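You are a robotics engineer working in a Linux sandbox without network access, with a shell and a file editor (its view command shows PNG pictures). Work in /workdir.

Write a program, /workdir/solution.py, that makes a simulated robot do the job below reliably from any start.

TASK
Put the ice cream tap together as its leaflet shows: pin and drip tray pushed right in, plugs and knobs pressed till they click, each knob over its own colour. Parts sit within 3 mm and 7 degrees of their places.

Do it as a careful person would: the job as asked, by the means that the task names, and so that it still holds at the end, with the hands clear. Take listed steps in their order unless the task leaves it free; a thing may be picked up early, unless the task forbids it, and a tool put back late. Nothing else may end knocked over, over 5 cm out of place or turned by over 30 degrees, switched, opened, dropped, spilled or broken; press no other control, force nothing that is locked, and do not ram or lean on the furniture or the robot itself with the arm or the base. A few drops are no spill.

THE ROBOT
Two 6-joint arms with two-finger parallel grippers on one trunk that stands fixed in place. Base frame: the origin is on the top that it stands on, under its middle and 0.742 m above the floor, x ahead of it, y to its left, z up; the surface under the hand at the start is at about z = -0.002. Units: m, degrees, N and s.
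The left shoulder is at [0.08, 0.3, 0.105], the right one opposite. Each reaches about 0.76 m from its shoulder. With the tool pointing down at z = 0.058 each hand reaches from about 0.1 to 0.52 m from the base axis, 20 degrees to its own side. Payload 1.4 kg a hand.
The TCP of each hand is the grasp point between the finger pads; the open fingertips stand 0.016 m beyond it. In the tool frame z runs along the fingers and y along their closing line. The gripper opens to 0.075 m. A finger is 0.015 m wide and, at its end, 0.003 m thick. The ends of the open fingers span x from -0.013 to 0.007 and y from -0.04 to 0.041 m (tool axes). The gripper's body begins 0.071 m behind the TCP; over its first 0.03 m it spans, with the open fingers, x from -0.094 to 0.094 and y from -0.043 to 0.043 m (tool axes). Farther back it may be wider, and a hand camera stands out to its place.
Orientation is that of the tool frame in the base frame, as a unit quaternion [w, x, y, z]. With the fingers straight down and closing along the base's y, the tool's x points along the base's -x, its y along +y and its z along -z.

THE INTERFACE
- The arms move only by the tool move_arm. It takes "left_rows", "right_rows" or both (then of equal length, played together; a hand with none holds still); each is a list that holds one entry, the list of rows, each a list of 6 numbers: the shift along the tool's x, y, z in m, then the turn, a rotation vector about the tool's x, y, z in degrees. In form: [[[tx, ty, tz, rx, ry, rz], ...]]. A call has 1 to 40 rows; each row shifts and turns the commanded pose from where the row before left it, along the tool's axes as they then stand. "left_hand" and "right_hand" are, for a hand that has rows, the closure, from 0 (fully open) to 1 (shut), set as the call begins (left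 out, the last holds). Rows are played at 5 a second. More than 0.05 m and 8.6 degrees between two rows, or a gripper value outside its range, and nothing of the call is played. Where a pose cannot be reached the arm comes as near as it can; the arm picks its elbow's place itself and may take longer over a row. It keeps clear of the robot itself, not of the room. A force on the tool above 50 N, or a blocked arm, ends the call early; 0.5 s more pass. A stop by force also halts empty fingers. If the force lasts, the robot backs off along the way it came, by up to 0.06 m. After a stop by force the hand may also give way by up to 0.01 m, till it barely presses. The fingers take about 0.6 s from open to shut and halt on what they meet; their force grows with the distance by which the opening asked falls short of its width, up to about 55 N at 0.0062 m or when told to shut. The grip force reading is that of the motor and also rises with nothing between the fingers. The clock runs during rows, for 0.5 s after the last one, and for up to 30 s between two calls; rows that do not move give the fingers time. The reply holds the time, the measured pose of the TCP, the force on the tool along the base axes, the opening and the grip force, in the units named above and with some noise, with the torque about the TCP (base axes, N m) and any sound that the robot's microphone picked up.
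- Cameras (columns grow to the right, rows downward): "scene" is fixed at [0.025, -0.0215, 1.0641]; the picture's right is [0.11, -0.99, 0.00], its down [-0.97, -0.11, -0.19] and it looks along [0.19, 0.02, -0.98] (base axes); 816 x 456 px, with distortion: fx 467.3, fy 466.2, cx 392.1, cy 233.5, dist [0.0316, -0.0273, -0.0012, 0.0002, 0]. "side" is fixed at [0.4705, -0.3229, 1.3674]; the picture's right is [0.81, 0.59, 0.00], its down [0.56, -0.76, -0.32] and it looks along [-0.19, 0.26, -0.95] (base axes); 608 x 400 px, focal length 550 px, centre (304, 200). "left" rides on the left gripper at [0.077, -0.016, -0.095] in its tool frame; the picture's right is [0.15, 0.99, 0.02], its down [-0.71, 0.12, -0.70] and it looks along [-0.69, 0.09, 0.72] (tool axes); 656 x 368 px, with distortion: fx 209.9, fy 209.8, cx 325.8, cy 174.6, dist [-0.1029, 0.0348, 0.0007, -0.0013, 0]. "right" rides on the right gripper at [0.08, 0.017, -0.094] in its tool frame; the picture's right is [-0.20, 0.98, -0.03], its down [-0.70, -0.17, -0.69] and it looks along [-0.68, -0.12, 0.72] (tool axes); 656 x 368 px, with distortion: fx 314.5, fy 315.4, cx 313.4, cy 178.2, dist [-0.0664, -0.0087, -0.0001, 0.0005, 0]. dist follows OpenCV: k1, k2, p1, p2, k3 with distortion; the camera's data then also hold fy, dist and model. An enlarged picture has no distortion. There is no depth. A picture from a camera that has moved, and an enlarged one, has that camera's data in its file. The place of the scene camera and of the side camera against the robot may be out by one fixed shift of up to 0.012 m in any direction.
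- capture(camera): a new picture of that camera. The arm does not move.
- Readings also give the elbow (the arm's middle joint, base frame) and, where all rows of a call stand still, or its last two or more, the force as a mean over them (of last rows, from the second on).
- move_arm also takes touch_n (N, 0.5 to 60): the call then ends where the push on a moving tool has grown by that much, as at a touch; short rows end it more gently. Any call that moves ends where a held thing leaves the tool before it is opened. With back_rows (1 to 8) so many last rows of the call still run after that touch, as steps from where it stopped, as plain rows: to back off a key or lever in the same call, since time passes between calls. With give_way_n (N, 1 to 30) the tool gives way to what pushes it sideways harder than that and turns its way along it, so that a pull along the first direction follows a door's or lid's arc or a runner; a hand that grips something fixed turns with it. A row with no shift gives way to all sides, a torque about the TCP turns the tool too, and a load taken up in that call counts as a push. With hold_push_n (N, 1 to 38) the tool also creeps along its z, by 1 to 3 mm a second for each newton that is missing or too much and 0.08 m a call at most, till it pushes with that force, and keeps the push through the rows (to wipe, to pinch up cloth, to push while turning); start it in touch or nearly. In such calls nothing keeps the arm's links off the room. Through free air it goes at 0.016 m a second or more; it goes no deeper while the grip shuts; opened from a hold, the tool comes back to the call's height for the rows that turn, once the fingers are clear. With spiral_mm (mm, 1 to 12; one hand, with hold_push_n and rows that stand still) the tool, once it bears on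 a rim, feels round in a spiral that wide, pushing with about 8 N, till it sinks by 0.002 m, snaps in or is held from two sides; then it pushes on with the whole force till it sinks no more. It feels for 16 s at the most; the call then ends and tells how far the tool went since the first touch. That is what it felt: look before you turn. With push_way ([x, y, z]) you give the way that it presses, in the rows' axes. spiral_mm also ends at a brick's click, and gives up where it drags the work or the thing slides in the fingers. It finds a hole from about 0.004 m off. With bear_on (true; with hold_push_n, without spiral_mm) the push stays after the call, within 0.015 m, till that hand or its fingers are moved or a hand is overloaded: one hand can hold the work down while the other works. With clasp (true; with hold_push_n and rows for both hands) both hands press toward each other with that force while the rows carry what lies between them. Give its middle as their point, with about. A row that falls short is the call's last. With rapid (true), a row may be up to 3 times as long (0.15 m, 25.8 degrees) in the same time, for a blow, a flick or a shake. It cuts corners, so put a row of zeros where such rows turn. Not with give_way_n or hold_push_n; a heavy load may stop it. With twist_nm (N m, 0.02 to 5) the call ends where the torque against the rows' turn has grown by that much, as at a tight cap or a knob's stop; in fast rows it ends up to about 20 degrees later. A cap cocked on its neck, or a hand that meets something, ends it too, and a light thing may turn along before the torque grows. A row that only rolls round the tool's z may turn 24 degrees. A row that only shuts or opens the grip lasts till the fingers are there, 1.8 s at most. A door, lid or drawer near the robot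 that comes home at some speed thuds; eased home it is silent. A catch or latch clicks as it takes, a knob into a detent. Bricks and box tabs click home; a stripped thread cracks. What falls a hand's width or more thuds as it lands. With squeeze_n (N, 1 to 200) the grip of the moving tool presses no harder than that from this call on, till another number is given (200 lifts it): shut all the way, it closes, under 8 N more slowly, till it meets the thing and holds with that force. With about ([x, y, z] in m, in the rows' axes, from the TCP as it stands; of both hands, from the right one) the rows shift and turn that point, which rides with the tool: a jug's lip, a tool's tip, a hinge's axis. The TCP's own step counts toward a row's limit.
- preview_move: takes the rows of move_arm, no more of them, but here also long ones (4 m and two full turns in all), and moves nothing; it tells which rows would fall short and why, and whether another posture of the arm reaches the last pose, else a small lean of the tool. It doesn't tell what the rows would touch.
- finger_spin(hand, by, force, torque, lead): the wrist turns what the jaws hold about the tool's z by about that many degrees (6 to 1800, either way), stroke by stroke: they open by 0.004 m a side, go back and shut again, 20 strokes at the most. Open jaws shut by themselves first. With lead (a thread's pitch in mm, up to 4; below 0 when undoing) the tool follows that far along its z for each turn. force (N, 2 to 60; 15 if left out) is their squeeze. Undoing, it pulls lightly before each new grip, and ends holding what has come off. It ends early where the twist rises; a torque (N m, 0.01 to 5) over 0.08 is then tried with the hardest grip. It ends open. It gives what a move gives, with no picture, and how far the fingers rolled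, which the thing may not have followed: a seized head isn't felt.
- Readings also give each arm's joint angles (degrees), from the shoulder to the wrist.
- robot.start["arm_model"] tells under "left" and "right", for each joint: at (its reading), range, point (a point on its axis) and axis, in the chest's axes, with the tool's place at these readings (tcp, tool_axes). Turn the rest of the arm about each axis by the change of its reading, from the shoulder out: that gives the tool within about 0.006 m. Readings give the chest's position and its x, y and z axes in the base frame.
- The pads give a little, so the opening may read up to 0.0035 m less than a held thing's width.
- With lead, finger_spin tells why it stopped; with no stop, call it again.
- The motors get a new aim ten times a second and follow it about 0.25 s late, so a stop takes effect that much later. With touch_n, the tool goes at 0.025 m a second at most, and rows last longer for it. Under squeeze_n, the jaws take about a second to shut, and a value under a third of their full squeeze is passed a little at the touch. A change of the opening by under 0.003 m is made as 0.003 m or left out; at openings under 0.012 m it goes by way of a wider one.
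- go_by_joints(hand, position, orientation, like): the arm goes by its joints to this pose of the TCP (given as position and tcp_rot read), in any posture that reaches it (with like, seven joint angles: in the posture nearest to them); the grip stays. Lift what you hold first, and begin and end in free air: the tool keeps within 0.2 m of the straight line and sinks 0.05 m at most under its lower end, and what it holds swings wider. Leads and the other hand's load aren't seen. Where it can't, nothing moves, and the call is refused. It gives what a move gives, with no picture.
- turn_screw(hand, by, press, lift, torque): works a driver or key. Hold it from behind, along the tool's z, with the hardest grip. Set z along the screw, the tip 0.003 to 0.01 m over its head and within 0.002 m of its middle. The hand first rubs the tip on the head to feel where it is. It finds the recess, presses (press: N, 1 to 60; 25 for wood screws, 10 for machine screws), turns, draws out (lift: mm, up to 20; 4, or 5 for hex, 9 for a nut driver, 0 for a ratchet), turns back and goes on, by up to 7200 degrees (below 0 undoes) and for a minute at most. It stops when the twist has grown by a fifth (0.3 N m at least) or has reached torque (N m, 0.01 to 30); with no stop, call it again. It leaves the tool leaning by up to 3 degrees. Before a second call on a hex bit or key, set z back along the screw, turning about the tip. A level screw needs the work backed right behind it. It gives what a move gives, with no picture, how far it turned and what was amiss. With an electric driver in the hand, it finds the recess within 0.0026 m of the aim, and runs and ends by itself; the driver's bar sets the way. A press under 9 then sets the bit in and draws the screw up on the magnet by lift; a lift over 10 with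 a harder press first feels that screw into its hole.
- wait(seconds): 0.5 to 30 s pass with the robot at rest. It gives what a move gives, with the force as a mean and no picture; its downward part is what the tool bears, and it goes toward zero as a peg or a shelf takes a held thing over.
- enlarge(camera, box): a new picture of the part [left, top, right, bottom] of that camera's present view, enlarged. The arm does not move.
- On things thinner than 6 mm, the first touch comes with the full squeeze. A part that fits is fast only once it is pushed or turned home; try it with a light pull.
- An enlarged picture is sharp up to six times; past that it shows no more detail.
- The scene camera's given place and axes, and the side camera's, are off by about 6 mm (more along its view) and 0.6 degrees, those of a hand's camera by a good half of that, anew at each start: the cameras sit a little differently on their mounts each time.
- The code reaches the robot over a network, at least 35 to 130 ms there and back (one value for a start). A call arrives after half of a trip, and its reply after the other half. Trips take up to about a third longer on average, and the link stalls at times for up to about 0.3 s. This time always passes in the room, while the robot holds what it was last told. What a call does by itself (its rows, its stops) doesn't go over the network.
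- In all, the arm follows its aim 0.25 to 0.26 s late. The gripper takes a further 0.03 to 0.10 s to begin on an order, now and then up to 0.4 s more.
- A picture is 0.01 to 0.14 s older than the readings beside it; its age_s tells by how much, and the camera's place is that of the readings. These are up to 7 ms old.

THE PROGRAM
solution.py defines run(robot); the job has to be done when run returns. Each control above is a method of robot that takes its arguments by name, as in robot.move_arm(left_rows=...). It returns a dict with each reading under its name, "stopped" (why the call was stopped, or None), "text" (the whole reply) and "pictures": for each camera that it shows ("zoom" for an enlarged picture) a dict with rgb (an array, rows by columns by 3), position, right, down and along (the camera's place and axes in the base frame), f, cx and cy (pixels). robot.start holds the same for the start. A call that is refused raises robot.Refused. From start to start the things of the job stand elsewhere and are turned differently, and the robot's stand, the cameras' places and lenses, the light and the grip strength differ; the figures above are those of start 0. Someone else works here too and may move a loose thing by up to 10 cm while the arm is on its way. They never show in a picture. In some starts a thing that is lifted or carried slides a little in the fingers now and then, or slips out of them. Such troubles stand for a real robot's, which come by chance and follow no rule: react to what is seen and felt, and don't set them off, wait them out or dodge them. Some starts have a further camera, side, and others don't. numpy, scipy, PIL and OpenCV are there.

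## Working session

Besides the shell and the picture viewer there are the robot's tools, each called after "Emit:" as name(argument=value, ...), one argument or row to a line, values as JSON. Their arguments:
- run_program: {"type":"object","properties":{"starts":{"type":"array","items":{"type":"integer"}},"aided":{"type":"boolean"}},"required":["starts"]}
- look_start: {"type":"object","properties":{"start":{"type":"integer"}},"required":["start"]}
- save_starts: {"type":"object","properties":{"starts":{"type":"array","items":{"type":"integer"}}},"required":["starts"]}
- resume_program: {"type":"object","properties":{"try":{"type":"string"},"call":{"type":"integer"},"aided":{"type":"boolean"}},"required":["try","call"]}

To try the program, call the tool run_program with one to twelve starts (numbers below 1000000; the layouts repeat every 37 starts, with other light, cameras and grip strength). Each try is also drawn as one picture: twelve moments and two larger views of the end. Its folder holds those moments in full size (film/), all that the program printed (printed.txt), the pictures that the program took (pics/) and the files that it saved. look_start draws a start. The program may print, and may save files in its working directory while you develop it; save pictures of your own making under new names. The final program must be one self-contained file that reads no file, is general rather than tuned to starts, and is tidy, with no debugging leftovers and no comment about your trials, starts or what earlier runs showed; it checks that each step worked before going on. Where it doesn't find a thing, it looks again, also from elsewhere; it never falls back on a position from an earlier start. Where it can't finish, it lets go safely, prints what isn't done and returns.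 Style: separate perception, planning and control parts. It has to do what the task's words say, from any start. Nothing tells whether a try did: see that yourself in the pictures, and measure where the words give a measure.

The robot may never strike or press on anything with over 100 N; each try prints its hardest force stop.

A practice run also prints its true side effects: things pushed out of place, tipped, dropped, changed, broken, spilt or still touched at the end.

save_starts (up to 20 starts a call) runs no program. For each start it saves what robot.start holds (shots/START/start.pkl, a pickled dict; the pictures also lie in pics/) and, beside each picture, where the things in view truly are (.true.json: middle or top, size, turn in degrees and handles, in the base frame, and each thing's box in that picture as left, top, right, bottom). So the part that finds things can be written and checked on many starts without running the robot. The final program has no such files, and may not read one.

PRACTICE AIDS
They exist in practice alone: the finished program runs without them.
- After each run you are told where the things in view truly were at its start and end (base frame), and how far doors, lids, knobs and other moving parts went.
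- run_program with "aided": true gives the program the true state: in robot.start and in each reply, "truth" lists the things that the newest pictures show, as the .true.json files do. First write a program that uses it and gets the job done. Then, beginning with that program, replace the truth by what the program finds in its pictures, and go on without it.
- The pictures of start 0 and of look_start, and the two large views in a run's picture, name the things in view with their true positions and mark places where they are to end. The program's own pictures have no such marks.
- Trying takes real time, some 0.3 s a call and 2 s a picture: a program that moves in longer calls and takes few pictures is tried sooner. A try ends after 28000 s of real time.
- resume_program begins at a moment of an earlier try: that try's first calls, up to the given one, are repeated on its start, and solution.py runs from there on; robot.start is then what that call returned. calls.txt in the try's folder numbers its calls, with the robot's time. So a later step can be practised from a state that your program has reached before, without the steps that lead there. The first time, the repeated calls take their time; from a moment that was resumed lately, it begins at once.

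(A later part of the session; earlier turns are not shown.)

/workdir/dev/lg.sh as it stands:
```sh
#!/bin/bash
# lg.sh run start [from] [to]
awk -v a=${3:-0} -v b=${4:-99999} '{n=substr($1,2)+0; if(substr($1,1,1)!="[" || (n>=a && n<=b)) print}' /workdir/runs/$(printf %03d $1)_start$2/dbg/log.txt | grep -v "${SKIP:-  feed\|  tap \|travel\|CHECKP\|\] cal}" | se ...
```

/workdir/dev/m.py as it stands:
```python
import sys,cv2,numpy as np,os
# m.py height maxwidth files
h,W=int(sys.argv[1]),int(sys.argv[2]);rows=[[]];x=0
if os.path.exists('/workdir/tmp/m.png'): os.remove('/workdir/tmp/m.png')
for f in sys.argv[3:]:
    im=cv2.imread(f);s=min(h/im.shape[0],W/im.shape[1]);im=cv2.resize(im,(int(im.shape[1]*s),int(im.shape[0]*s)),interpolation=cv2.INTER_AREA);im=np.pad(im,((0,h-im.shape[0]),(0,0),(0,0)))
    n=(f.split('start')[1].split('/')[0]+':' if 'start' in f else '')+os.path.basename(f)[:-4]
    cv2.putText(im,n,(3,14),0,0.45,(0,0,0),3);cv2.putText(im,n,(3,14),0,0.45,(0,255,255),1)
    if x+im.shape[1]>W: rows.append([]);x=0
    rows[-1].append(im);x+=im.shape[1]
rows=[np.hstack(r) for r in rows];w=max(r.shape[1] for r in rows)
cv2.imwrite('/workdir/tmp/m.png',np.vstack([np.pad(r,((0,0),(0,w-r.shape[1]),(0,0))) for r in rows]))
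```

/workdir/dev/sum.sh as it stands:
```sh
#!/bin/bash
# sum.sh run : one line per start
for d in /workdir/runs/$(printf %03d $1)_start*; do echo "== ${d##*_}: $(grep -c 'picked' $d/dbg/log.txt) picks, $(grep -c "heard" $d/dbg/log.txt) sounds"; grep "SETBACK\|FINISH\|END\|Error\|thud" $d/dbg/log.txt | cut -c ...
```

Emit:
run_program(
  starts=[2,3,4,5,7,8,9,11,12,13,14,15],
)

```text
start 2: the program ran to its end; ended at 1505 s after 973 calls; force stops 0; side effects: none; picture: runs/022_start2/film.png
truly, at the start (base frame, m): draw valve middle [0.161, 0.088, 0.033], turned 163.0 degrees; draw lever middle [0.366, -0.194, 0.023], turned -79.0 degrees; draw valve middle [0.425, -0.192, 0.033], turned 36.0 degrees; draw lever middle [0.13, -0.167, 0.023], turned 35.0 degrees; draw valve middle [0.399, 0.167, 0.033], turned 121.0 degrees; draw lever middle [0.471, 0.059, 0.023], turned -56.0 degrees; pivot pin middle [0.365, -0.243, -0.003], turned -179.0 degrees; drip tray middle [0.146, -0.024, 0.001], turned 177.0 degrees; lever knob middle [0.195, 0.165, 0.003], turned -149.0 degrees; lever knob middle [0.369, 0.206, 0.003], turned -123.0 degrees; lever knob middle [0.342, 0.148, 0.003], turned 159.0 degrees; bleed plug middle [0.155, 0.244, 0.001], turned 155.0 degrees; bleed plug middle [0.237, 0.256, 0.001], turned 37.0 degrees; sump filter middle [0.399, 0.311, 0.021], turned 89.0 degrees; spindle nut middle [0.332, 0.284, 0.0], turned 62.0 degrees; rinse jet middle [0.415, 0.411, 0.0], turned 146.0 degrees
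truly, at the end (base frame, m): draw valve middle [0.372, -0.092, 0.095], turned 92.0 degrees; draw lever middle [0.347, -0.093, 0.136], turned -89.0 degrees; draw valve middle [0.371, -0.038, 0.095], turned 17.0 degrees; draw lever middle [0.346, -0.039, 0.136], turned -90.0 degrees; draw valve middle [0.37, 0.016, 0.095], turned -172.0 degrees; draw lever middle [0.344, 0.016, 0.136], turned -89.0 degrees; pivot pin middle [0.339, -0.053, 0.113], turned -89.0 degrees; drip tray middle [0.33, -0.038, 0.009], turned -89.0 degrees; lever knob middle [0.337, 0.016, 0.177], turned -161.0 degrees; lever knob middle [0.338, -0.039, 0.177], turned 165.0 degrees; lever knob middle [0.339, -0.093, 0.177], turned -163.0 degrees; bleed plug middle [0.412, -0.092, 0.102], turned 101.0 degrees; bleed plug middle [0.41, 0.017, 0.102], turned 74.0 degrees; thumb nut middle [0.218, -0.424, 0.09], turned -54.0 degrees; pump cover middle [0.251, -0.471, 0.065], turned -54.0 degrees; thumb nut middle [0.285, -0.518, 0.09], turned -54.0 degrees
The tap is put together.

start 3: the program ran to its end; ended at 854 s after 436 calls; force stops 0; side effects: none; picture: runs/022_start3/film.png
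truly, at the start (base frame, m): draw valve middle [0.18, -0.22, 0.038], turned 115.0 degrees; draw lever middle [0.314, 0.131, 0.027], turned 6.0 degrees; draw valve middle [0.277, -0.379, 0.038], turned 42.0 degrees; draw lever middle [0.15, 0.18, 0.027], turned 158.0 degrees; draw valve middle [0.323, 0.231, 0.038], turned 118.0 degrees; draw lever middle [0.421, -0.222, 0.027], turned 83.0 degrees; pivot pin middle [0.359, -0.286, 0.002], turned 160.0 degrees; drip tray middle [0.169, -0.023, 0.005], turned 81.0 degrees; lever knob middle [0.44, 0.054, 0.012], turned 56.0 degrees; lever knob middle [0.509, 0.111, 0.008], turned 129.0 degrees; lever knob middle [0.358, 0.123, 0.008], turned -44.0 degrees; bleed plug middle [0.542, 0.154, 0.005], turned 120.0 degrees; bleed plug middle [0.399, 0.21, 0.005], turned 81.0 degrees; spindle nut middle [0.4, 0.287, 0.005], turned 134.0 degrees; rinse jet middle [0.396, 0.337, 0.004], turned 116.0 degrees; sump filter middle [0.483, 0.267, 0.023], turned 59.0 degrees
truly, at the end (base frame, m): draw valve middle [0.399, -0.083, 0.101], turned 98.0 degrees; draw lever middle [0.314, 0.131, 0.027], turned 6.0 degrees; draw valve middle [0.389, -0.137, 0.101], turned 56.0 degrees; draw lever middle [0.15, 0.18, 0.027], turned 158.0 degrees; draw valve middle [0.409, -0.029, 0.101], turned 168.0 degrees; draw lever middle [0.421, -0.222, 0.027], turned 83.0 degrees; pivot pin middle [0.359, -0.286, 0.002], turned 160.0 degrees; drip tray middle [0.169, -0.023, 0.005], turned 81.0 degrees; lever knob middle [0.44, 0.054, 0.012], turned 56.0 degrees; lever knob middle [0.509, 0.111, 0.008], turned 129.0 degrees; lever knob middle [0.358, 0.123, 0.008], turned -44.0 degrees; bleed plug middle [0.632, 0.155, 0.005], turned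 -11.0 degrees; bleed plug middle [0.449, -0.036, 0.107], turned 77.0 degrees; thumb nut middle [0.203, -0.43, 0.102], turned -116.0 degrees; pump cover middle [0.175, -0.485, 0.074], turned -116.0 degrees; roller retainer middle [0.181, -0.488, 0.075], turned -116.0 degrees
Setback: the plug is not where it was
Setback: the plug cannot be brought to its seat
Setback: the plug cannot be brought to its seat
Setback: the plug cannot be brought to its seat
Not done: plug, lever, lever, lever, pin, vanilla knob, berry knob, cocoa knob, drip tray

start 4: the program ran to its end; ended at 2021 s after 1237 calls; force stops 0; side effects: none; picture: runs/022_start4/film.png
truly, at the start (base frame, m): draw valve middle [0.508, -0.162, 0.034], turned -20.0 degrees; draw lever middle [0.252, -0.02, 0.023], turned -81.0 degrees; draw valve middle [0.226, 0.054, 0.034], turned 125.0 degrees; draw lever middle [0.495, -0.123, 0.023], turned 124.0 degrees; draw valve middle [0.379, 0.162, 0.034], turned 127.0 degrees; draw lever middle [0.496, 0.343, 0.023], turned 179.0 degrees; pivot pin middle [0.394, -0.166, -0.001], turned -175.0 degrees; drip tray middle [0.15, 0.034, 0.002], turned 103.0 degrees; lever knob middle [0.442, 0.266, 0.009], turned 108.0 degrees; lever knob middle [0.476, 0.151, 0.004], turned 75.0 degrees; lever knob middle [0.247, 0.144, 0.004], turned 22.0 degrees; bleed plug middle [0.201, 0.215, 0.002], turned 97.0 degrees; bleed plug middle [0.296, 0.294, 0.002], turned 48.0 degrees; sump filter middle [0.371, 0.336, 0.02], turned 86.0 degrees; thumb nut middle [0.293, -0.359, 0.098], turned -74.0 degrees; pump roller middle [0.333, -0.411, 0.052], turned 106.0 degrees
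truly, at the end (base frame, m): draw valve middle [0.385, 0.028, 0.094], turned 71.0 degrees; draw lever middle [0.368, -0.028, 0.134], turned -82.0 degrees; draw valve middle [0.393, -0.024, 0.094], turned 76.0 degrees; draw lever middle [0.36, 0.025, 0.134], turned -82.0 degrees; draw valve middle [0.378, 0.081, 0.094], turned -142.0 degrees; draw lever middle [0.353, 0.078, 0.134], turned -82.0 degrees; pivot pin middle [0.355, 0.01, 0.112], turned -82.0 degrees; drip tray middle [0.345, 0.023, 0.01], turned 98.0 degrees; lever knob middle [0.346, 0.077, 0.174], turned 63.0 degrees; lever knob middle [0.353, 0.024, 0.174], turned -146.0 degrees; lever knob middle [0.361, -0.029, 0.174], turned 115.0 degrees; bleed plug middle [0.431, -0.019, 0.101], turned 68.0 degrees; bleed plug middle [0.416, 0.087, 0.101], turned 14.0 degrees; thumb nut middle [0.293, -0.359, 0.098], turned -74.0 degrees; thumb nut middle [0.328, -0.476, 0.098], turned -74.0 degrees; pump cover middle [0.311, -0.418, 0.071], turned -74.0 degrees
Setback: the plug is not where it was
Setback: the right arm was stopped: stopped in row 4 (right hand): the held thing left the tool; the commanded pose is now the measured one
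The tap is put together.

start 5: the program ran to its end; ended at 1458 s after 975 calls; force stops 0; side effects: none; picture: runs/022_start5/film.png
truly, at the start (base frame, m): draw valve middle [0.268, 0.063, 0.039], turned -87.0 degrees; draw lever middle [0.177, 0.086, 0.029], turned -148.0 degrees; draw valve middle [0.418, -0.158, 0.039], turned -15.0 degrees; draw lever middle [0.46, 0.198, 0.029], turned -114.0 degrees; draw valve middle [0.511, 0.0, 0.039], turned -75.0 degrees; draw lever middle [0.367, 0.129, 0.029], turned -28.0 degrees; pivot pin middle [0.419, -0.242, 0.004], turned -162.0 degrees; drip tray middle [0.271, -0.089, 0.008], turned -78.0 degrees; lever knob middle [0.28, 0.118, 0.01], turned -168.0 degrees; lever knob middle [0.31, 0.156, 0.01], turned -49.0 degrees; lever knob middle [0.454, 0.14, 0.01], turned -131.0 degrees; bleed plug middle [0.243, 0.157, 0.008], turned -11.0 degrees; bleed plug middle [0.389, 0.248, 0.008], turned -32.0 degrees; sump filter middle [0.365, 0.316, 0.024], turned 131.0 degrees; thumb nut middle [0.391, -0.424, 0.101], turned -74.0 degrees; pump roller middle [0.339, -0.316, 0.01], turned 97.0 degrees
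truly, at the end (base frame, m): draw valve middle [0.422, -0.077, 0.098], turned -90.0 degrees; draw lever middle [0.386, -0.033, 0.137], turned -76.0 degrees; draw valve middle [0.409, -0.026, 0.098], turned -86.0 degrees; draw lever middle [0.373, 0.018, 0.137], turned -77.0 degrees; draw valve middle [0.398, 0.025, 0.098], turned -44.0 degrees; draw lever middle [0.398, -0.083, 0.137], turned -77.0 degrees; pivot pin middle [0.383, -0.048, 0.115], turned -76.0 degrees; drip tray middle [0.371, -0.034, 0.015], turned -77.0 degrees; lever knob middle [0.367, 0.016, 0.176], turned 163.0 degrees; lever knob middle [0.379, -0.034, 0.176], turned 164.0 degrees; lever knob middle [0.391, -0.084, 0.176], turned -127.0 degrees; bleed plug middle [0.435, 0.033, 0.104], turned 67.0 degrees; bleed plug middle [0.459, -0.069, 0.104], turned 178.0 degrees; thumb nut middle [0.391, -0.424, 0.101], turned -74.0 degrees; pump cover middle [0.408, -0.482, 0.075], turned -74.0 degrees; roller retainer middle [0.413, -0.48, 0.076], turned -74.0 degrees
The tap is put together.

start 7: the program ran to its end; ended at 1706 s after 1103 calls; force stops 0; side effects: none; picture: runs/022_start7/film.png
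truly, at the start (base frame, m): draw valve middle [0.129, -0.004, 0.043], turned -144.0 degrees; draw lever middle [0.2, 0.015, 0.031], turned 111.0 degrees; draw valve middle [0.15, -0.068, 0.043], turned -97.0 degrees; draw lever middle [0.381, -0.384, 0.031], turned -70.0 degrees; draw valve middle [0.131, -0.148, 0.043], turned -176.0 degrees; draw lever middle [0.324, 0.089, 0.031], turned -40.0 degrees; pivot pin middle [0.439, -0.314, 0.004], turned -174.0 degrees; drip tray middle [0.253, -0.128, 0.008], turned -80.0 degrees; lever knob middle [0.453, 0.119, 0.01], turned -30.0 degrees; lever knob middle [0.431, 0.072, 0.01], turned -103.0 degrees; lever knob middle [0.355, 0.026, 0.01], turned -89.0 degrees; bleed plug middle [0.27, 0.103, 0.008], turned 82.0 degrees; bleed plug middle [0.403, 0.197, 0.008], turned -25.0 degrees; sump filter middle [0.438, 0.25, 0.025], turned 61.0 degrees; rinse jet middle [0.359, 0.333, 0.006], turned 102.0 degrees; rinse jet middle [0.316, 0.293, 0.006], turned 62.0 degrees
truly, at the end (base frame, m): draw valve middle [0.423, -0.114, 0.11], turned 172.0 degrees; draw lever middle [0.407, -0.177, 0.154], turned -79.0 degrees; draw valve middle [0.434, -0.172, 0.11], turned 178.0 degrees; draw lever middle [0.395, -0.119, 0.154], turned -79.0 degrees; draw valve middle [0.412, -0.056, 0.11], turned 165.0 degrees; draw lever middle [0.384, -0.061, 0.154], turned -79.0 degrees; pivot pin middle [0.391, -0.136, 0.13], turned -79.0 degrees; drip tray middle [0.378, -0.122, 0.016], turned -79.0 degrees; lever knob middle [0.377, -0.063, 0.199], turned 132.0 degrees; lever knob middle [0.388, -0.121, 0.199], turned -165.0 degrees; lever knob middle [0.399, -0.179, 0.199], turned 121.0 degrees; bleed plug middle [0.454, -0.047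, 0.117], turned 78.0 degrees; bleed plug middle [0.476, -0.164, 0.117], turned -113.0 degrees; thumb nut middle [0.332, -0.498, 0.098], turned -46.0 degrees; pump cover middle [0.373, -0.541, 0.072], turned -46.0 degrees; rinse arm middle [0.307, 0.372, 0.008], turned -170.0 degrees
Setback: the cocoa knob is not where it was
The tap is put together.

start 8: the program ran to its end; ended at 1428 s after 954 calls; force stops 0; side effects: none; picture: runs/022_start8/film.png
truly, at the start (base frame, m): draw valve middle [0.234, 0.172, 0.036], turned -51.0 degrees; draw lever middle [0.386, -0.11, 0.025], turned -153.0 degrees; draw valve middle [0.165, -0.172, 0.036], turned -37.0 degrees; draw lever middle [0.39, 0.19, 0.025], turned -123.0 degrees; draw valve middle [0.156, 0.209, 0.036], turned 0.0 degrees; draw lever middle [0.328, -0.262, 0.025], turned 149.0 degrees; pivot pin middle [0.353, -0.157, 0.0], turned 176.0 degrees; drip tray middle [0.165, 0.03, 0.003], turned -73.0 degrees; lever knob middle [0.263, 0.216, 0.006], turned 84.0 degrees; lever knob middle [0.33, 0.246, 0.006], turned -118.0 degrees; lever knob middle [0.178, 0.256, 0.006], turned 1.0 degrees; bleed plug middle [0.294, 0.316, 0.004], turned 20.0 degrees; bleed plug middle [0.498, 0.351, 0.004], turned 0.0 degrees; thumb nut middle [0.224, -0.373, 0.098], turned -75.0 degrees; sump filter middle [0.382, 0.393, 0.022], turned 86.0 degrees; pump roller middle [0.213, -0.315, 0.005], turned 62.0 degrees
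truly, at the end (base frame, m): draw valve middle [0.354, 0.031, 0.097], turned -55.0 degrees; draw lever middle [0.321, 0.08, 0.137], turned -81.0 degrees; draw valve middle [0.362, -0.022, 0.097], turned -36.0 degrees; draw lever middle [0.329, 0.027, 0.137], turned -81.0 degrees; draw valve middle [0.346, 0.085, 0.097], turned -5.0 degrees; draw lever middle [0.337, -0.027, 0.137], turned -82.0 degrees; pivot pin middle [0.324, 0.012, 0.115], turned -82.0 degrees; drip tray middle [0.314, 0.024, 0.011], turned -82.0 degrees; lever knob middle [0.314, 0.079, 0.178], turned 143.0 degrees; lever knob middle [0.322, 0.026, 0.178], turned 159.0 degrees; lever knob middle [0.33, -0.028, 0.178], turned 113.0 degrees; bleed plug middle [0.385, 0.09, 0.103], turned 81.0 degrees; bleed plug middle [0.401, -0.017, 0.103], turned 83.0 degrees; thumb nut middle [0.224, -0.373, 0.098], turned -75.0 degrees; thumb nut middle [0.255, -0.49, 0.098], turned -75.0 degrees; pump cover middle [0.239, -0.432, 0.071], turned -75.0 degrees
The tap is put together.

start 9: the program ran to its end; ended at 1776 s after 1131 calls; force stops 0; side effects: none; picture: runs/022_start9/film.png
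truly, at the start (base frame, m): draw valve middle [0.193, 0.127, 0.039], turned -1.0 degrees; draw lever middle [0.26, -0.187, 0.028], turned 61.0 degrees; draw valve middle [0.477, 0.285, 0.039], turned -156.0 degrees; draw lever middle [0.516, -0.073, 0.028], turned -33.0 degrees; draw valve middle [0.295, 0.226, 0.039], turned 172.0 degrees; draw lever middle [0.259, 0.027, 0.028], turned 64.0 degrees; pivot pin middle [0.396, -0.213, 0.003], turned -178.0 degrees; drip tray middle [0.139, -0.038, 0.006], turned 71.0 degrees; lever knob middle [0.252, 0.191, 0.009], turned -40.0 degrees; lever knob middle [0.266, 0.102, 0.013], turned 125.0 degrees; lever knob middle [0.389, 0.202, 0.009], turned 47.0 degrees; bleed plug middle [0.231, 0.294, 0.007], turned 102.0 degrees; bleed plug middle [0.378, 0.154, 0.007], turned 165.0 degrees; thumb nut middle [0.317, -0.366, 0.097], turned -86.0 degrees; sump filter middle [0.4, 0.384, 0.026], turned 91.0 degrees; pump roller middle [0.344, -0.423, 0.053], turned 94.0 degrees
truly, at the end (base frame, m): draw valve middle [0.405, -0.051, 0.102], turned -109.0 degrees; draw lever middle [0.376, 0.003, 0.143], turned -87.0 degrees; draw valve middle [0.402, 0.005, 0.102], turned -146.0 degrees; draw lever middle [0.375, 0.058, 0.143], turned -87.0 degrees; draw valve middle [0.4, 0.06, 0.102], turned -145.0 degrees; draw lever middle [0.379, -0.052, 0.143], turned -88.0 degrees; pivot pin middle [0.37, -0.011, 0.12], turned -88.0 degrees; drip tray middle [0.36, 0.002, 0.014], turned 92.0 degrees; lever knob middle [0.367, 0.058, 0.184], turned 107.0 degrees; lever knob middle [0.369, 0.003, 0.184], turned 100.0 degrees; lever knob middle [0.371, -0.053, 0.184], turned 168.0 degrees; bleed plug middle [0.44, 0.061, 0.108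], turned 94.0 degrees; bleed plug middle [0.445, -0.049, 0.108], turned -47.0 degrees; thumb nut middle [0.317, -0.366, 0.097], turned -86.0 degrees; thumb nut middle [0.326, -0.483, 0.097], turned -86.0 degrees; pump cover middle [0.321, -0.425, 0.071], turned -86.0 degrees
Setback: the lever does not go in
The tap is put together.

start 11: the program ran to its end; ended at 1609 s after 1056 calls; force stops 0; side effects: none; picture: runs/022_start11/film.png
truly, at the start (base frame, m): draw valve middle [0.446, 0.146, 0.035], turned -4.0 degrees; draw lever middle [0.471, -0.184, 0.025], turned 84.0 degrees; draw valve middle [0.308, 0.084, 0.035], turned -51.0 degrees; draw lever middle [0.382, 0.203, 0.025], turned 104.0 degrees; draw valve middle [0.405, -0.187, 0.035], turned -138.0 degrees; draw lever middle [0.266, -0.264, 0.025], turned 132.0 degrees; pivot pin middle [0.418, -0.242, 0.001], turned -170.0 degrees; drip tray middle [0.175, -0.005, 0.004], turned -49.0 degrees; lever knob middle [0.342, 0.15, 0.006], turned -64.0 degrees; lever knob middle [0.401, 0.13, 0.006], turned -93.0 degrees; lever knob middle [0.288, 0.155, 0.006], turned 125.0 degrees; bleed plug middle [0.21, 0.255, 0.004], turned 159.0 degrees; bleed plug middle [0.426, 0.268, 0.004], turned -36.0 degrees; spindle nut middle [0.334, 0.319, 0.004], turned 145.0 degrees; sump filter middle [0.411, 0.384, 0.024], turned 133.0 degrees; pump roller middle [0.292, -0.305, 0.005], turned 51.0 degrees
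truly, at the end (base frame, m): draw valve middle [0.387, 0.027, 0.095], turned 34.0 degrees; draw lever middle [0.386, -0.082, 0.134], turned -78.0 degrees; draw valve middle [0.41, -0.076, 0.095], turned -136.0 degrees; draw lever middle [0.363, 0.021, 0.134], turned -78.0 degrees; draw valve middle [0.398, -0.025, 0.095], turned -165.0 degrees; draw lever middle [0.374, -0.031, 0.134], turned -77.0 degrees; pivot pin middle [0.371, -0.045, 0.112], turned -77.0 degrees; drip tray middle [0.359, -0.034, 0.011], turned -77.0 degrees; lever knob middle [0.356, 0.02, 0.173], turned -46.0 degrees; lever knob middle [0.367, -0.032, 0.173], turned 99.0 degrees; lever knob middle [0.379, -0.083, 0.173], turned -168.0 degrees; bleed plug middle [0.447, -0.068, 0.101], turned 73.0 degrees; bleed plug middle [0.424, 0.035, 0.101], turned 72.0 degrees; thumb nut middle [0.279, -0.446, 0.094], turned -17.0 degrees; pump cover middle [0.334, -0.464, 0.068], turned -17.0 degrees; roller retainer middle [0.336, -0.458, 0.069], turned -18.0 degrees
Setback: the vanilla knob is not where it was
The tap is put together.

start 12: the program ran to its end; ended at 1882 s after 1180 calls; force stops 0; side effects: none; picture: runs/022_start12/film.png
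truly, at the start (base frame, m): draw valve middle [0.307, 0.234, 0.038], turned -111.0 degrees; draw lever middle [0.366, -0.393, 0.027], turned -48.0 degrees; draw valve middle [0.501, -0.194, 0.038], turned 45.0 degrees; draw lever middle [0.319, 0.09, 0.027], turned 28.0 degrees; draw valve middle [0.514, -0.1, 0.038], turned 21.0 degrees; draw lever middle [0.438, -0.209, 0.027], turned 118.0 degrees; pivot pin middle [0.422, -0.276, 0.001], turned -171.0 degrees; drip tray middle [0.194, -0.043, 0.004], turned 87.0 degrees; lever knob middle [0.426, 0.089, 0.007], turned 159.0 degrees; lever knob middle [0.196, 0.105, 0.007], turned 48.0 degrees; lever knob middle [0.38, 0.172, 0.007], turned -112.0 degrees; bleed plug middle [0.289, 0.177, 0.004], turned 49.0 degrees; bleed plug middle [0.48, 0.248, 0.004], turned 175.0 degrees; sump filter middle [0.405, 0.292, 0.024], turned 141.0 degrees; rinse jet middle [0.426, 0.369, 0.002], turned 132.0 degrees; rinse jet middle [0.342, 0.358, 0.002], turned 62.0 degrees
truly, at the end (base frame, m): draw valve middle [0.403, -0.006, 0.101], turned -145.0 degrees; draw lever middle [0.384, -0.119, 0.143], turned -86.0 degrees; draw valve middle [0.411, -0.118, 0.101], turned 24.0 degrees; draw lever middle [0.376, -0.008, 0.143], turned -86.0 degrees; draw valve middle [0.406, -0.062, 0.101], turned -16.0 degrees; draw lever middle [0.381, -0.064, 0.143], turned -86.0 degrees; pivot pin middle [0.374, -0.079, 0.12], turned -86.0 degrees; drip tray middle [0.364, -0.065, 0.012], turned 94.0 degrees; lever knob middle [0.369, -0.009, 0.184], turned 23.0 degrees; lever knob middle [0.373, -0.064, 0.184], turned 95.0 degrees; lever knob middle [0.377, -0.12, 0.184], turned 154.0 degrees; bleed plug middle [0.451, -0.115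, 0.108], turned -91.0 degrees; bleed plug middle [0.444, -0.004, 0.108], turned 98.0 degrees; thumb nut middle [0.349, -0.472, 0.094], turned -87.0 degrees; pump cover middle [0.352, -0.53, 0.068], turned -87.0 degrees; roller retainer middle [0.358, -0.53, 0.069], turned -87.0 degrees
Setback: the pin is not where it was
Setback: the vanilla knob keeps slipping in the fingers
The tap is put together.

start 13: the program ran to its end; ended at 1624 s after 1041 calls; force stops 0; side effects: none; picture: runs/022_start13/film.png
truly, at the start (base frame, m): draw valve middle [0.113, -0.023, 0.037], turned 126.0 degrees; draw lever middle [0.101, -0.15, 0.026], turned 137.0 degrees; draw valve middle [0.17, 0.061, 0.037], turned -103.0 degrees; draw lever middle [0.465, 0.069, 0.026], turned 65.0 degrees; draw valve middle [0.231, -0.219, 0.037], turned -70.0 degrees; draw lever middle [0.539, 0.118, 0.026], turned 36.0 degrees; pivot pin middle [0.313, -0.302, 0.001], turned 173.0 degrees; drip tray middle [0.224, -0.061, 0.004], turned -96.0 degrees; lever knob middle [0.483, 0.108, 0.007], turned 178.0 degrees; lever knob middle [0.251, 0.116, 0.007], turned 121.0 degrees; lever knob middle [0.371, 0.107, 0.007], turned 90.0 degrees; bleed plug middle [0.292, 0.195, 0.005], turned -89.0 degrees; bleed plug middle [0.37, 0.21, 0.005], turned -136.0 degrees; spindle nut middle [0.356, 0.3, 0.005], turned 92.0 degrees; rinse jet middle [0.398, 0.335, 0.004], turned 103.0 degrees; rinse jet middle [0.444, 0.276, 0.004], turned 126.0 degrees
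truly, at the end (base frame, m): draw valve middle [0.379, -0.045, 0.098], turned -24.0 degrees; draw lever middle [0.354, -0.041, 0.138], turned -97.0 degrees; draw valve middle [0.372, -0.098, 0.098], turned 174.0 degrees; draw lever middle [0.34, -0.149, 0.138], turned -97.0 degrees; draw valve middle [0.365, -0.152, 0.098], turned -60.0 degrees; draw lever middle [0.347, -0.095, 0.138], turned -97.0 degrees; pivot pin middle [0.338, -0.108, 0.116], turned -97.0 degrees; drip tray middle [0.331, -0.094, 0.012], turned -97.0 degrees; lever knob middle [0.347, -0.04, 0.179], turned 57.0 degrees; lever knob middle [0.34, -0.094, 0.179], turned -173.0 degrees; lever knob middle [0.333, -0.148, 0.179], turned 141.0 degrees; bleed plug middle [0.418, -0.05, 0.104], turned 68.0 degrees; bleed plug middle [0.404, -0.157, 0.104], turned -82.0 degrees; thumb nut middle [0.217, -0.44, 0.096], turned -122.0 degrees; pump cover middle [0.186, -0.49, 0.07], turned -122.0 degrees; roller retainer middle [0.191, -0.493, 0.071], turned -122.0 degrees
The tap is put together.

start 14: the program ran to its end; ended at 2208 s after 1355 calls; force stops 0; side effects: none; picture: runs/022_start14/film.png
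truly, at the start (base frame, m): draw valve middle [0.25, 0.021, 0.038], turned 72.0 degrees; draw lever middle [0.133, 0.155, 0.027], turned -65.0 degrees; draw valve middle [0.294, -0.418, 0.038], turned 11.0 degrees; draw lever middle [0.426, 0.024, 0.027], turned -169.0 degrees; draw valve middle [0.384, -0.309, 0.038], turned 41.0 degrees; draw lever middle [0.378, 0.018, 0.027], turned 17.0 degrees; pivot pin middle [0.425, -0.361, 0.002], turned -166.0 degrees; drip tray middle [0.211, -0.13, 0.006], turned -80.0 degrees; lever knob middle [0.383, 0.102, 0.008], turned -135.0 degrees; lever knob middle [0.141, -0.027, 0.008], turned -32.0 degrees; lever knob middle [0.453, 0.11, 0.008], turned 180.0 degrees; bleed plug middle [0.295, 0.027, 0.006], turned -92.0 degrees; bleed plug middle [0.247, 0.119, 0.006], turned 126.0 degrees; rinse jet middle [0.333, 0.283, 0.005], turned 111.0 degrees; rinse jet middle [0.312, 0.246, 0.005], turned 55.0 degrees; rinse arm middle [0.311, 0.338, 0.007], turned -170.0 degrees
truly, at the end (base frame, m): draw valve middle [0.422, -0.189, 0.097], turned 21.0 degrees; draw lever middle [0.382, -0.087, 0.137], turned -81.0 degrees; draw valve middle [0.407, -0.083, 0.097], turned 59.0 degrees; draw lever middle [0.39, -0.139, 0.137], turned -81.0 degrees; draw valve middle [0.414, -0.136, 0.097], turned 32.0 degrees; draw lever middle [0.398, -0.192, 0.137], turned -81.0 degrees; pivot pin middle [0.385, -0.155, 0.115], turned -81.0 degrees; drip tray middle [0.374, -0.14, 0.014], turned -81.0 degrees; lever knob middle [0.375, -0.088, 0.177], turned -118.0 degrees; lever knob middle [0.383, -0.14, 0.177], turned 176.0 degrees; lever knob middle [0.391, -0.193, 0.177], turned -24.0 degrees; bleed plug middle [0.445, -0.078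, 0.104], turned -49.0 degrees; bleed plug middle [0.461, -0.182, 0.104], turned -114.0 degrees; thumb nut middle [0.314, -0.556, 0.101], turned -80.0 degrees; pump roller middle [0.286, -0.466, 0.008], turned 124.0 degrees; rinse arm middle [0.311, 0.338, 0.007], turned -170.0 degrees
Setback: the left arm cannot reach there
Setback: the plug cannot be seated as it is held
Setback: the cocoa knob is not seen in its seat
Setback: the vanilla knob is not where it was
The tap is put together.

start 15: the program ran to its end; ended at 946 s after 568 calls; force stops 0; side effects: the hand isn't clear of ice lever0; picture: runs/022_start15/film.png
truly, at the start (base frame, m): draw valve middle [0.475, -0.106, 0.035], turned 122.0 degrees; draw lever middle [0.084, -0.171, 0.024], turned 158.0 degrees; draw valve middle [0.197, 0.14, 0.035], turned -40.0 degrees; draw lever middle [0.313, -0.305, 0.024], turned -49.0 degrees; draw valve middle [0.348, 0.123, 0.035], turned 172.0 degrees; draw lever middle [0.202, 0.307, 0.024], turned -79.0 degrees; pivot pin middle [0.349, -0.234, -0.002], turned -165.0 degrees; drip tray middle [0.212, -0.128, 0.002], turned 89.0 degrees; lever knob middle [0.442, 0.123, 0.004], turned -100.0 degrees; lever knob middle [0.37, 0.167, 0.004], turned -106.0 degrees; lever knob middle [0.195, 0.075, 0.004], turned -139.0 degrees; bleed plug middle [0.29, 0.27, 0.002], turned 146.0 degrees; bleed plug middle [0.377, 0.275, 0.002], turned 2.0 degrees; sump filter middle [0.476, 0.307, 0.022], turned 106.0 degrees; spindle nut middle [0.333, 0.33, 0.002], turned 132.0 degrees; rinse jet middle [0.446, 0.391, 0.001], turned 78.0 degrees
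truly, at the end (base frame, m): draw valve middle [0.374, -0.095, 0.099], turned 101.0 degrees; draw lever middle [0.083, -0.165, 0.024], turned 159.0 degrees; draw valve middle [0.376, -0.039, 0.099], turned -87.0 degrees; draw lever middle [0.313, -0.305, 0.024], turned -49.0 degrees; draw valve middle [0.378, 0.018, 0.099], turned -121.0 degrees; draw lever middle [0.352, 0.018, 0.141], turned -93.0 degrees; pivot pin middle [0.349, -0.234, -0.002], turned -165.0 degrees; drip tray middle [0.212, -0.128, 0.002], turned 89.0 degrees; lever knob middle [0.442, 0.123, 0.004], turned -100.0 degrees; lever knob middle [0.37, 0.167, 0.004], turned -106.0 degrees; lever knob middle [0.195, 0.075, 0.004], turned -139.0 degrees; bleed plug middle [0.419, 0.016, 0.105], turned 156.0 degrees; bleed plug middle [0.415, -0.097, 0.105], turned -111.0 degrees; thumb nut middle [0.169, -0.534, 0.095], turned -100.0 degrees; thumb nut middle [0.191, -0.416, 0.095], turned -100.0 degrees; pump cover middle [0.18, -0.475, 0.068], turned -100.0 degrees
Setback: the plug is not where it was
Setback: no free way for the left arm
Setback: no free way for the left arm
Setback: no free way for the left arm
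Setback: no free way for the left arm
Setback: no free way for the left arm
Setback: no free way for the left arm
Setback: no free way for the left arm
Setback: no free way for the left arm
Not done: lever, lever, pin, vanilla knob, berry knob, cocoa knob, drip tray
```

```bash
cd /workdir; ls runs/022_start2 runs/022_start2/film; dev/sum.sh 22; dev/lg.sh 22 3 250 | tail -50
```

```text
runs/022_start2:
calls.txt
dbg
film
film.png
pics
printed.txt
solution.py

runs/022_start2/film:
00_0s.png
01_39s.png
02_74s.png
03_187s.png
04_259s.png
05_359s.png
06_500s.png
07_691s.png
08_901s.png
09_1111s.png
10_1303s.png
11_1505s.png
== start11: 16 picks, 5 sounds
[825 1246s] SETBACK the vanilla knob is not where it was
[1056 1609s] FINISH []
[1056 1609s] END real 2004 cpu 227 pics 234
== start12: 18 picks, 5 sounds
[635 983s] SETBACK the pin is not where it was
[958 1519s] SETBACK the vanilla knob keeps slipping in the fingers
[1180 1882s] FINISH []
[1180 1882s] END real 2176 cpu 253 pics 260
== start13: 16 picks, 5 sounds
[1041 1624s] FINISH []
[1041 1624s] END real 2054 cpu 224 pics 213
== start14: 17 picks, 6 sounds
[264 418s] SETBACK the left arm cannot reach there
[411 699s] SETBACK the plug cannot be seated as it is held
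[889 1436s] !! move_arm {'heard': 'thud'}
[901 1457s] SETBACK the cocoa knob is not seen in its seat
[1118 1833s] SETBACK the vanilla knob is not where it was
[1355 2208s] FINISH []
[1355 2208s] END real 2676 cpu 395 pics 334
== start15: 9 picks, 2 sounds
[323 520s] SETBACK the plug is not where it was
[530 878s] SETBACK no free way for the left arm
[533 886s] SETBACK no free way for the left arm
[536 893s] SETBACK no free way for the left arm
[539 900s] SETBACK no free way for the left arm
[542 907s] SETBACK no free way for the left arm
[545 914s] SETBACK no free way for the left arm
[548 922s] SETBACK no free way for the left arm
[551 929s] SETBACK no free way for the left arm
[568 946s] FINISH ['lever', 'lever', 'pin', 'vanilla knob', 'berry knob', 'cocoa knob', 'drip tray']
[568 946s] END real 1359 cpu 222 pics 129
== start2: 15 picks, 5 sounds
[973 1505s] FINISH []
[973 1505s] END real 1964 cpu 223 pics 202
== start3: 4 picks, 1 sounds
[294 469s] SETBACK the plug is not where it was
[342 571s] SETBACK the plug cannot be brought to its seat
[388 696s] SETBACK the plug cannot be brought to its seat
[434 822s] SETBACK the plug cannot be brought to its seat
[436 854s] FINISH ['plug', 'lever', 'lever', 'lever', 'pin', 'vanilla knob', 'berry knob', 'cocoa knob', 'drip tray']
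[436 854s] END real 1208 cpu 224 pics 133
== start4: 17 picks, 5 sounds
[296 497s] SETBACK the plug is not where it was
[1081 1729s] SETBACK the right arm was stopped: stopped in row 4 (right hand): the held thing left the tool; the commanded pose is now the measured one
[1237 2021s] FINISH []
[1237 2021s] END real 2417 cpu 303 pics 275
== start5: 15 picks, 5 sounds
[975 1458s] FINISH []
[975 1458s] END real 1925 cpu 225 pics 210
== start7: 18 picks, 5 sounds
[748 1158s] SETBACK the cocoa knob is not where it was
[1103 1706s] FINISH []
[1103 1706s] END real 1981 cpu 216 pics 234
== start8: 15 picks, 5 sounds
[954 1428s] FINISH []
[954 1428s] END real 1826 cpu 232 pics 208
== start9: 16 picks, 5 sounds
[528 877s] SETBACK the lever does not go in
[1131 1776s] FINISH []
[1131 1776s] END real 2231 cpu 284 pics 259
[260 412s] held 0.51 50 [0.2 0.2 0.4 0.1 0.5 0. ] [35. 30. 29. -47. 0. -23. -46.]
[260 412s] offset [7.953 2.839 0.675]
[267 420s] seated 0.67 61 [1.982 2.239 3.835]
[274 437s] seated 0.63 52 [1.462 0.034 0.057]
[280 444s] press 6.0 [-3.8 -1.1 2.8] [-1. -0.5 -4.8] [0.2 -0.1 -0.2]
[281 445s] press 12.0 [-4.2 -1.7 6.9] [-1.4 -1.2 -6.6] [0.1 0.5 -0.3]
[282 446s] press 18.0 [-0.5 -1.1 16.3] [-1.1 -2.4 -8.3] [0.1 0.9 -0.1]
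[283 448s] press 24.0 [-1.8 0. 21.1] [-2.8 -2.7 -11.3] [-0. 1.4 -0.2]
[284 449s] !! move_arm {'heard': 'snap'}
[284 449s] press 30.0 [-4.5 -2.1 26.3] [-2.9 -3.5 -17.9] [-0. 1.8 -0.1]
[289 454s] seated 0.57 52 [0.319 0.077 0.236]
[289 454s] transfer plug [40. -55. 92.3] left 2.4 lean -155 (66, ([0.068, 0.099, 0.001]), (0.0386580985767394), 0.01)
[294 469s] recognise plug 0.0 0.1 [0.549 0.152 0.004] (0.0, ([0. , 0. , 0.1, -0. , 0. , 0. ]))
[294 469s] SETBACK the plug is not where it was
[342 571s] stock [('valve', 0.82), ('valve', 0.74), ('valve', 0.73), ('plug', 0.78), ('drip ', 0.91), ('plug', 0.77), ('vanil', 0.71), ('berry', 0.66), ('cocoa', 0.87), (
[342 571s] SETBACK the plug cannot be brought to its seat
[388 696s] stock [('valve', 0.82), ('valve', 0.74), ('valve', 0.73), ('plug', 0.78), ('drip ', 0.91), ('plug', 0.74), ('vanil', 0.69), ('berry', 0.68), ('cocoa', 0.88), (
[388 696s] SETBACK the plug cannot be brought to its seat
[434 822s] stock [('valve', 0.82), ('valve', 0.74), ('valve', 0.73), ('plug', 0.78), ('drip ', 0.91), ('plug', 0.75), ('vanil', 0.7), ('berry', 0.7), ('cocoa', 0.86), ('p
[434 822s] SETBACK the plug cannot be brought to its seat
[436 854s] FINISH ['plug', 'lever', 'lever', 'lever', 'pin', 'vanilla knob', 'berry knob', 'cocoa knob', 'drip tray']
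[436 854s] END real 1208 cpu 224 pics 133
```

```bash
cd /workdir && SKIP='  tap ' dev/lg.sh 22 15 520 | tail -50
```

```text
[522 867s] feed 12.0 reached 11.2 push 1.2 behind 0.8 [-0.4 -0.9 0.3 0.2 -0.2 -0.1]
[523 868s] feed 24.0 reached 23.9 push 0.5 behind 1.1 [0.5 -0.2 -0.4 0.1 0.1 -0.1]
[524 869s] feed 34.0 reached 34.8 push 0.6 behind 0.1 [0.2 0.5 -0.2 -0. 0.1 -0.1]
[525 870s] feed 40.0 reached 40.1 push 1.1 behind -0.2 [0.2 -0.2 -0.1 -0. 0.1 -0. ]
[526 872s] picked lever miss 0.3 width 11.3
[529 874s] held 0.59 100 [0.6 -0.2 -2.4 -0.4 -0.1 -0.1] [47. 63. 66. -7. -1. -4. -38.]
[530 878s] travel right [0, 1, 0] [-65. -25. 0. 75. -0. -0.] lack [-1. 0.3 -0.5 0.8 0.6 -1.2]
[530 878s] SETBACK no free way for the left arm
[532 883s] travel right [0, 1, 0] [-25. -25. 0. 75. -0. -0.] lack [0.3 0.2 -0.7 0.7 -0.5 0.1]
[533 886s] travel right [0, 1, 0] [-65. -25. 0. 75. -0. -0.] lack [-0.7 0.3 -0.5 0.8 0.3 -1.1]
[533 886s] SETBACK no free way for the left arm
[535 890s] travel right [0, 1, 0] [-25. -25. 0. 75. -0. -0.] lack [0.6 0.3 -0.7 0.7 -0.6 0. ]
[536 893s] travel right [0, 1, 0] [-65. -25. 0. 75. -0. -0.] lack [-0.1 0.5 -0.5 0.8 0. -0.6]
[536 893s] SETBACK no free way for the left arm
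[538 897s] travel right [0, 1, 0] [-25. -25. 0. 75. -0. -0.] lack [0.4 0.3 -0.7 0.6 -0.5 -0.1]
[539 900s] travel right [0, 1, 0] [-65. -25. 0. 75. -0. -0.] lack [-0.8 0.5 -0.5 0.8 0.5 -1. ]
[539 900s] SETBACK no free way for the left arm
[541 904s] travel right [0, 1, 0] [-25. -25. 0. 75. -0. -0.] lack [0.4 0.3 -0.7 0.6 -0.5 -0. ]
[542 907s] travel right [0, 1, 0] [-65. -25. 0. 75. -0. -0.] lack [-0.9 0.5 -0.5 0.8 0.7 -1.1]
[542 907s] SETBACK no free way for the left arm
[544 912s] travel right [0, 1, 0] [-25. -25. 0. 75. -0. -0.] lack [0.5 0.4 -0.7 0.7 -0.6 0. ]
[545 914s] travel right [0, 1, 0] [-65. -25. 0. 75. -0. -0.] lack [-0.7 0.5 -0.6 0.8 0.6 -1. ]
[545 914s] SETBACK no free way for the left arm
[547 919s] travel right [0, 1, 0] [-25. -25. 0. 75. -0. -0.] lack [0.5 0.3 -0.8 0.7 -0.6 0. ]
[548 922s] travel right [0, 1, 0] [-65. -25. 0. 75. -0. -0.] lack [-0.4 0.5 -0.6 0.8 0.3 -0.9]
[548 922s] SETBACK no free way for the left arm
[550 926s] travel right [0, 1, 0] [-25. -25. 0. 75. -0. -0.] lack [0.5 0.4 -0.7 0.7 -0.7 0. ]
[551 929s] travel right [0, 1, 0] [-65. -25. 0. 75. -0. -0.] lack [-0.6 0.5 -0.6 0.8 0.4 -0.9]
[551 929s] SETBACK no free way for the left arm
[552 930s] feed 0.0 reached 0.0 push 0.8 behind 0.0 [0. 0. 0. 0. 0. 0.]
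[553 931s] feed 4.0 reached 3.0 push 0.6 behind 0.5 [0.8 -0.6 -0.8 0. 0.1 0. ]
[554 932s] feed 8.0 reached 8.7 push 0.6 behind 1.4 [1. -0.4 -1. 0. 0.2 -0. ]
[555 933s] feed 12.0 reached 13.1 push 0.7 behind -0.2 [0.5 -0.2 -0.5 0. 0.3 -0. ]
[556 934s] feed 16.0 reached 15.4 push 1.7 behind -0.3 [0.2 -0.6 -0.2 0. 0.3 -0.1]
[557 935s] feed 20.0 reached 21.6 push 0.9 behind 0.0 [0.2 0.1 -0.2 -0.1 -0.2 -0. ]
[558 936s] feed 24.0 reached 23.3 push 2.5 behind 1.8 [-0. 0.1 0. -0.1 -0.2 -0. ]
[559 937s] feed 28.0 reached 29.8 push 3.1 behind 1.3 [1.2 -0.1 -1.2 0. 0.4 -0.1]
[560 938s] feed 32.0 reached 32.8 push 1.2 behind 0.0 [0.4 -0. -0.4 0. 0.3 -0.1]
[561 938s] feed 36.0 reached 36.5 push 2.0 behind -1.0 [-0.1 0. 0.1 -0. 0.1 0.2]
[562 940s] feed 40.0 reached 40.2 push 1.9 behind -0.6 [0.2 -0.1 -0.2 -0. 0. 0.1]
[563 940s] feed 44.0 reached 40.2 push 1.6 behind 2.7 [-0.5 0.7 0.5 -0.1 -0.5 0.1]
[568 946s] FINISH ['lever', 'lever', 'pin', 'vanilla knob', 'berry knob', 'cocoa knob', 'drip tray']
[568 946s] END real 1359 cpu 222 pics 129
```

```bash
cd /workdir && ls runs/022_start3/film runs/022_start3/dbg | grep -v "jpg\|watch" | tr '\n' ' '; python3 dev/m.py 450 1500 runs/022_start3/film/11* runs/022_start3/dbg/0434_map.png runs/022_start15/film/10*; ls runs/022_start15/dbg | tail -12; dev/lg.sh 22 15 480 530
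```

```text
runs/022_start3/dbg: 0056_ck.pkl 0056_map.png 0056_survey.pkl 0058_recognise.pkl 0105_ck.pkl 0107_recognise.pkl 0165_ck.pkl 0168_recognise.pkl 0213_ck.pkl 0216_recognise.pkl 0267_ck.pkl 0289_ck.pkl 0294_recognise.pkl 0342_ck.pkl 0342_map.png 0342_survey.pkl 0388_ck.pkl 0388_map.png 0388_survey.pkl 0434_ck.pkl 0434_map.png 0434_survey.pkl calls.txt log.txt  runs/022_start3/film: 00_0s.png 01_28s.png 02_68s.png 03_103s.png 04_158s.png 05_196s.png 06_264s.png 07_329s.png 08_411s.png 09_517s.png 10_727s.png 11_854s.png 0494_watch_held.pkl
0507_held.jpg
0507_watch_held.pkl
0514_ck.pkl
0514_seated.jpg
0514_watch_seated.pkl
0519_rec.jpg
0519_recognise.pkl
0529_held.jpg
0529_watch_held.pkl
calls.txt
log.txt
[484 821s] twin lever 205 111
[484 821s] held 0.69 138 [-0.3 0.1 0.4 -0.2 0.2 -0.4] [205. 205.]
[484 821s] offset [39.515 1.687 0.817]
[485 823s] settled 1.4
[486 824s] settled 1.8
[492 830s] settled 0.9
[494 830s] held 0.69 131 [-0. 0. -0.2 0.1 0.1 0.3] [204. 203.]
[494 830s] offset [30.013 0.309 0.573]
[507 842s] held 0.59 80 [-0.2 -0.2 0.1 0.1 0.2 0.1] [98. 99. 98. 18. -17. -34. -10.]
[507 842s] offset [0.292 1.275 0.412]
[514 850s] seated 0.61 107 [0.107 0.098 0.168]
[514 850s] transfer lever [-33. 0. 114.6] left 2.1 lean 45 None
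[519 862s] recognise lever 0.54 1.0 [0.088 -0.169 0.004] (0.54, ([1.9, -0.6, 0.3, 0.1, 0.1, 0.7]))
[526 872s] picked lever miss 0.3 width 11.3
[529 874s] held 0.59 100 [0.6 -0.2 -2.4 -0.4 -0.1 -0.1] [47. 63. 66. -7. -1. -4. -38.]
[530 878s] SETBACK no free way for the left arm
```

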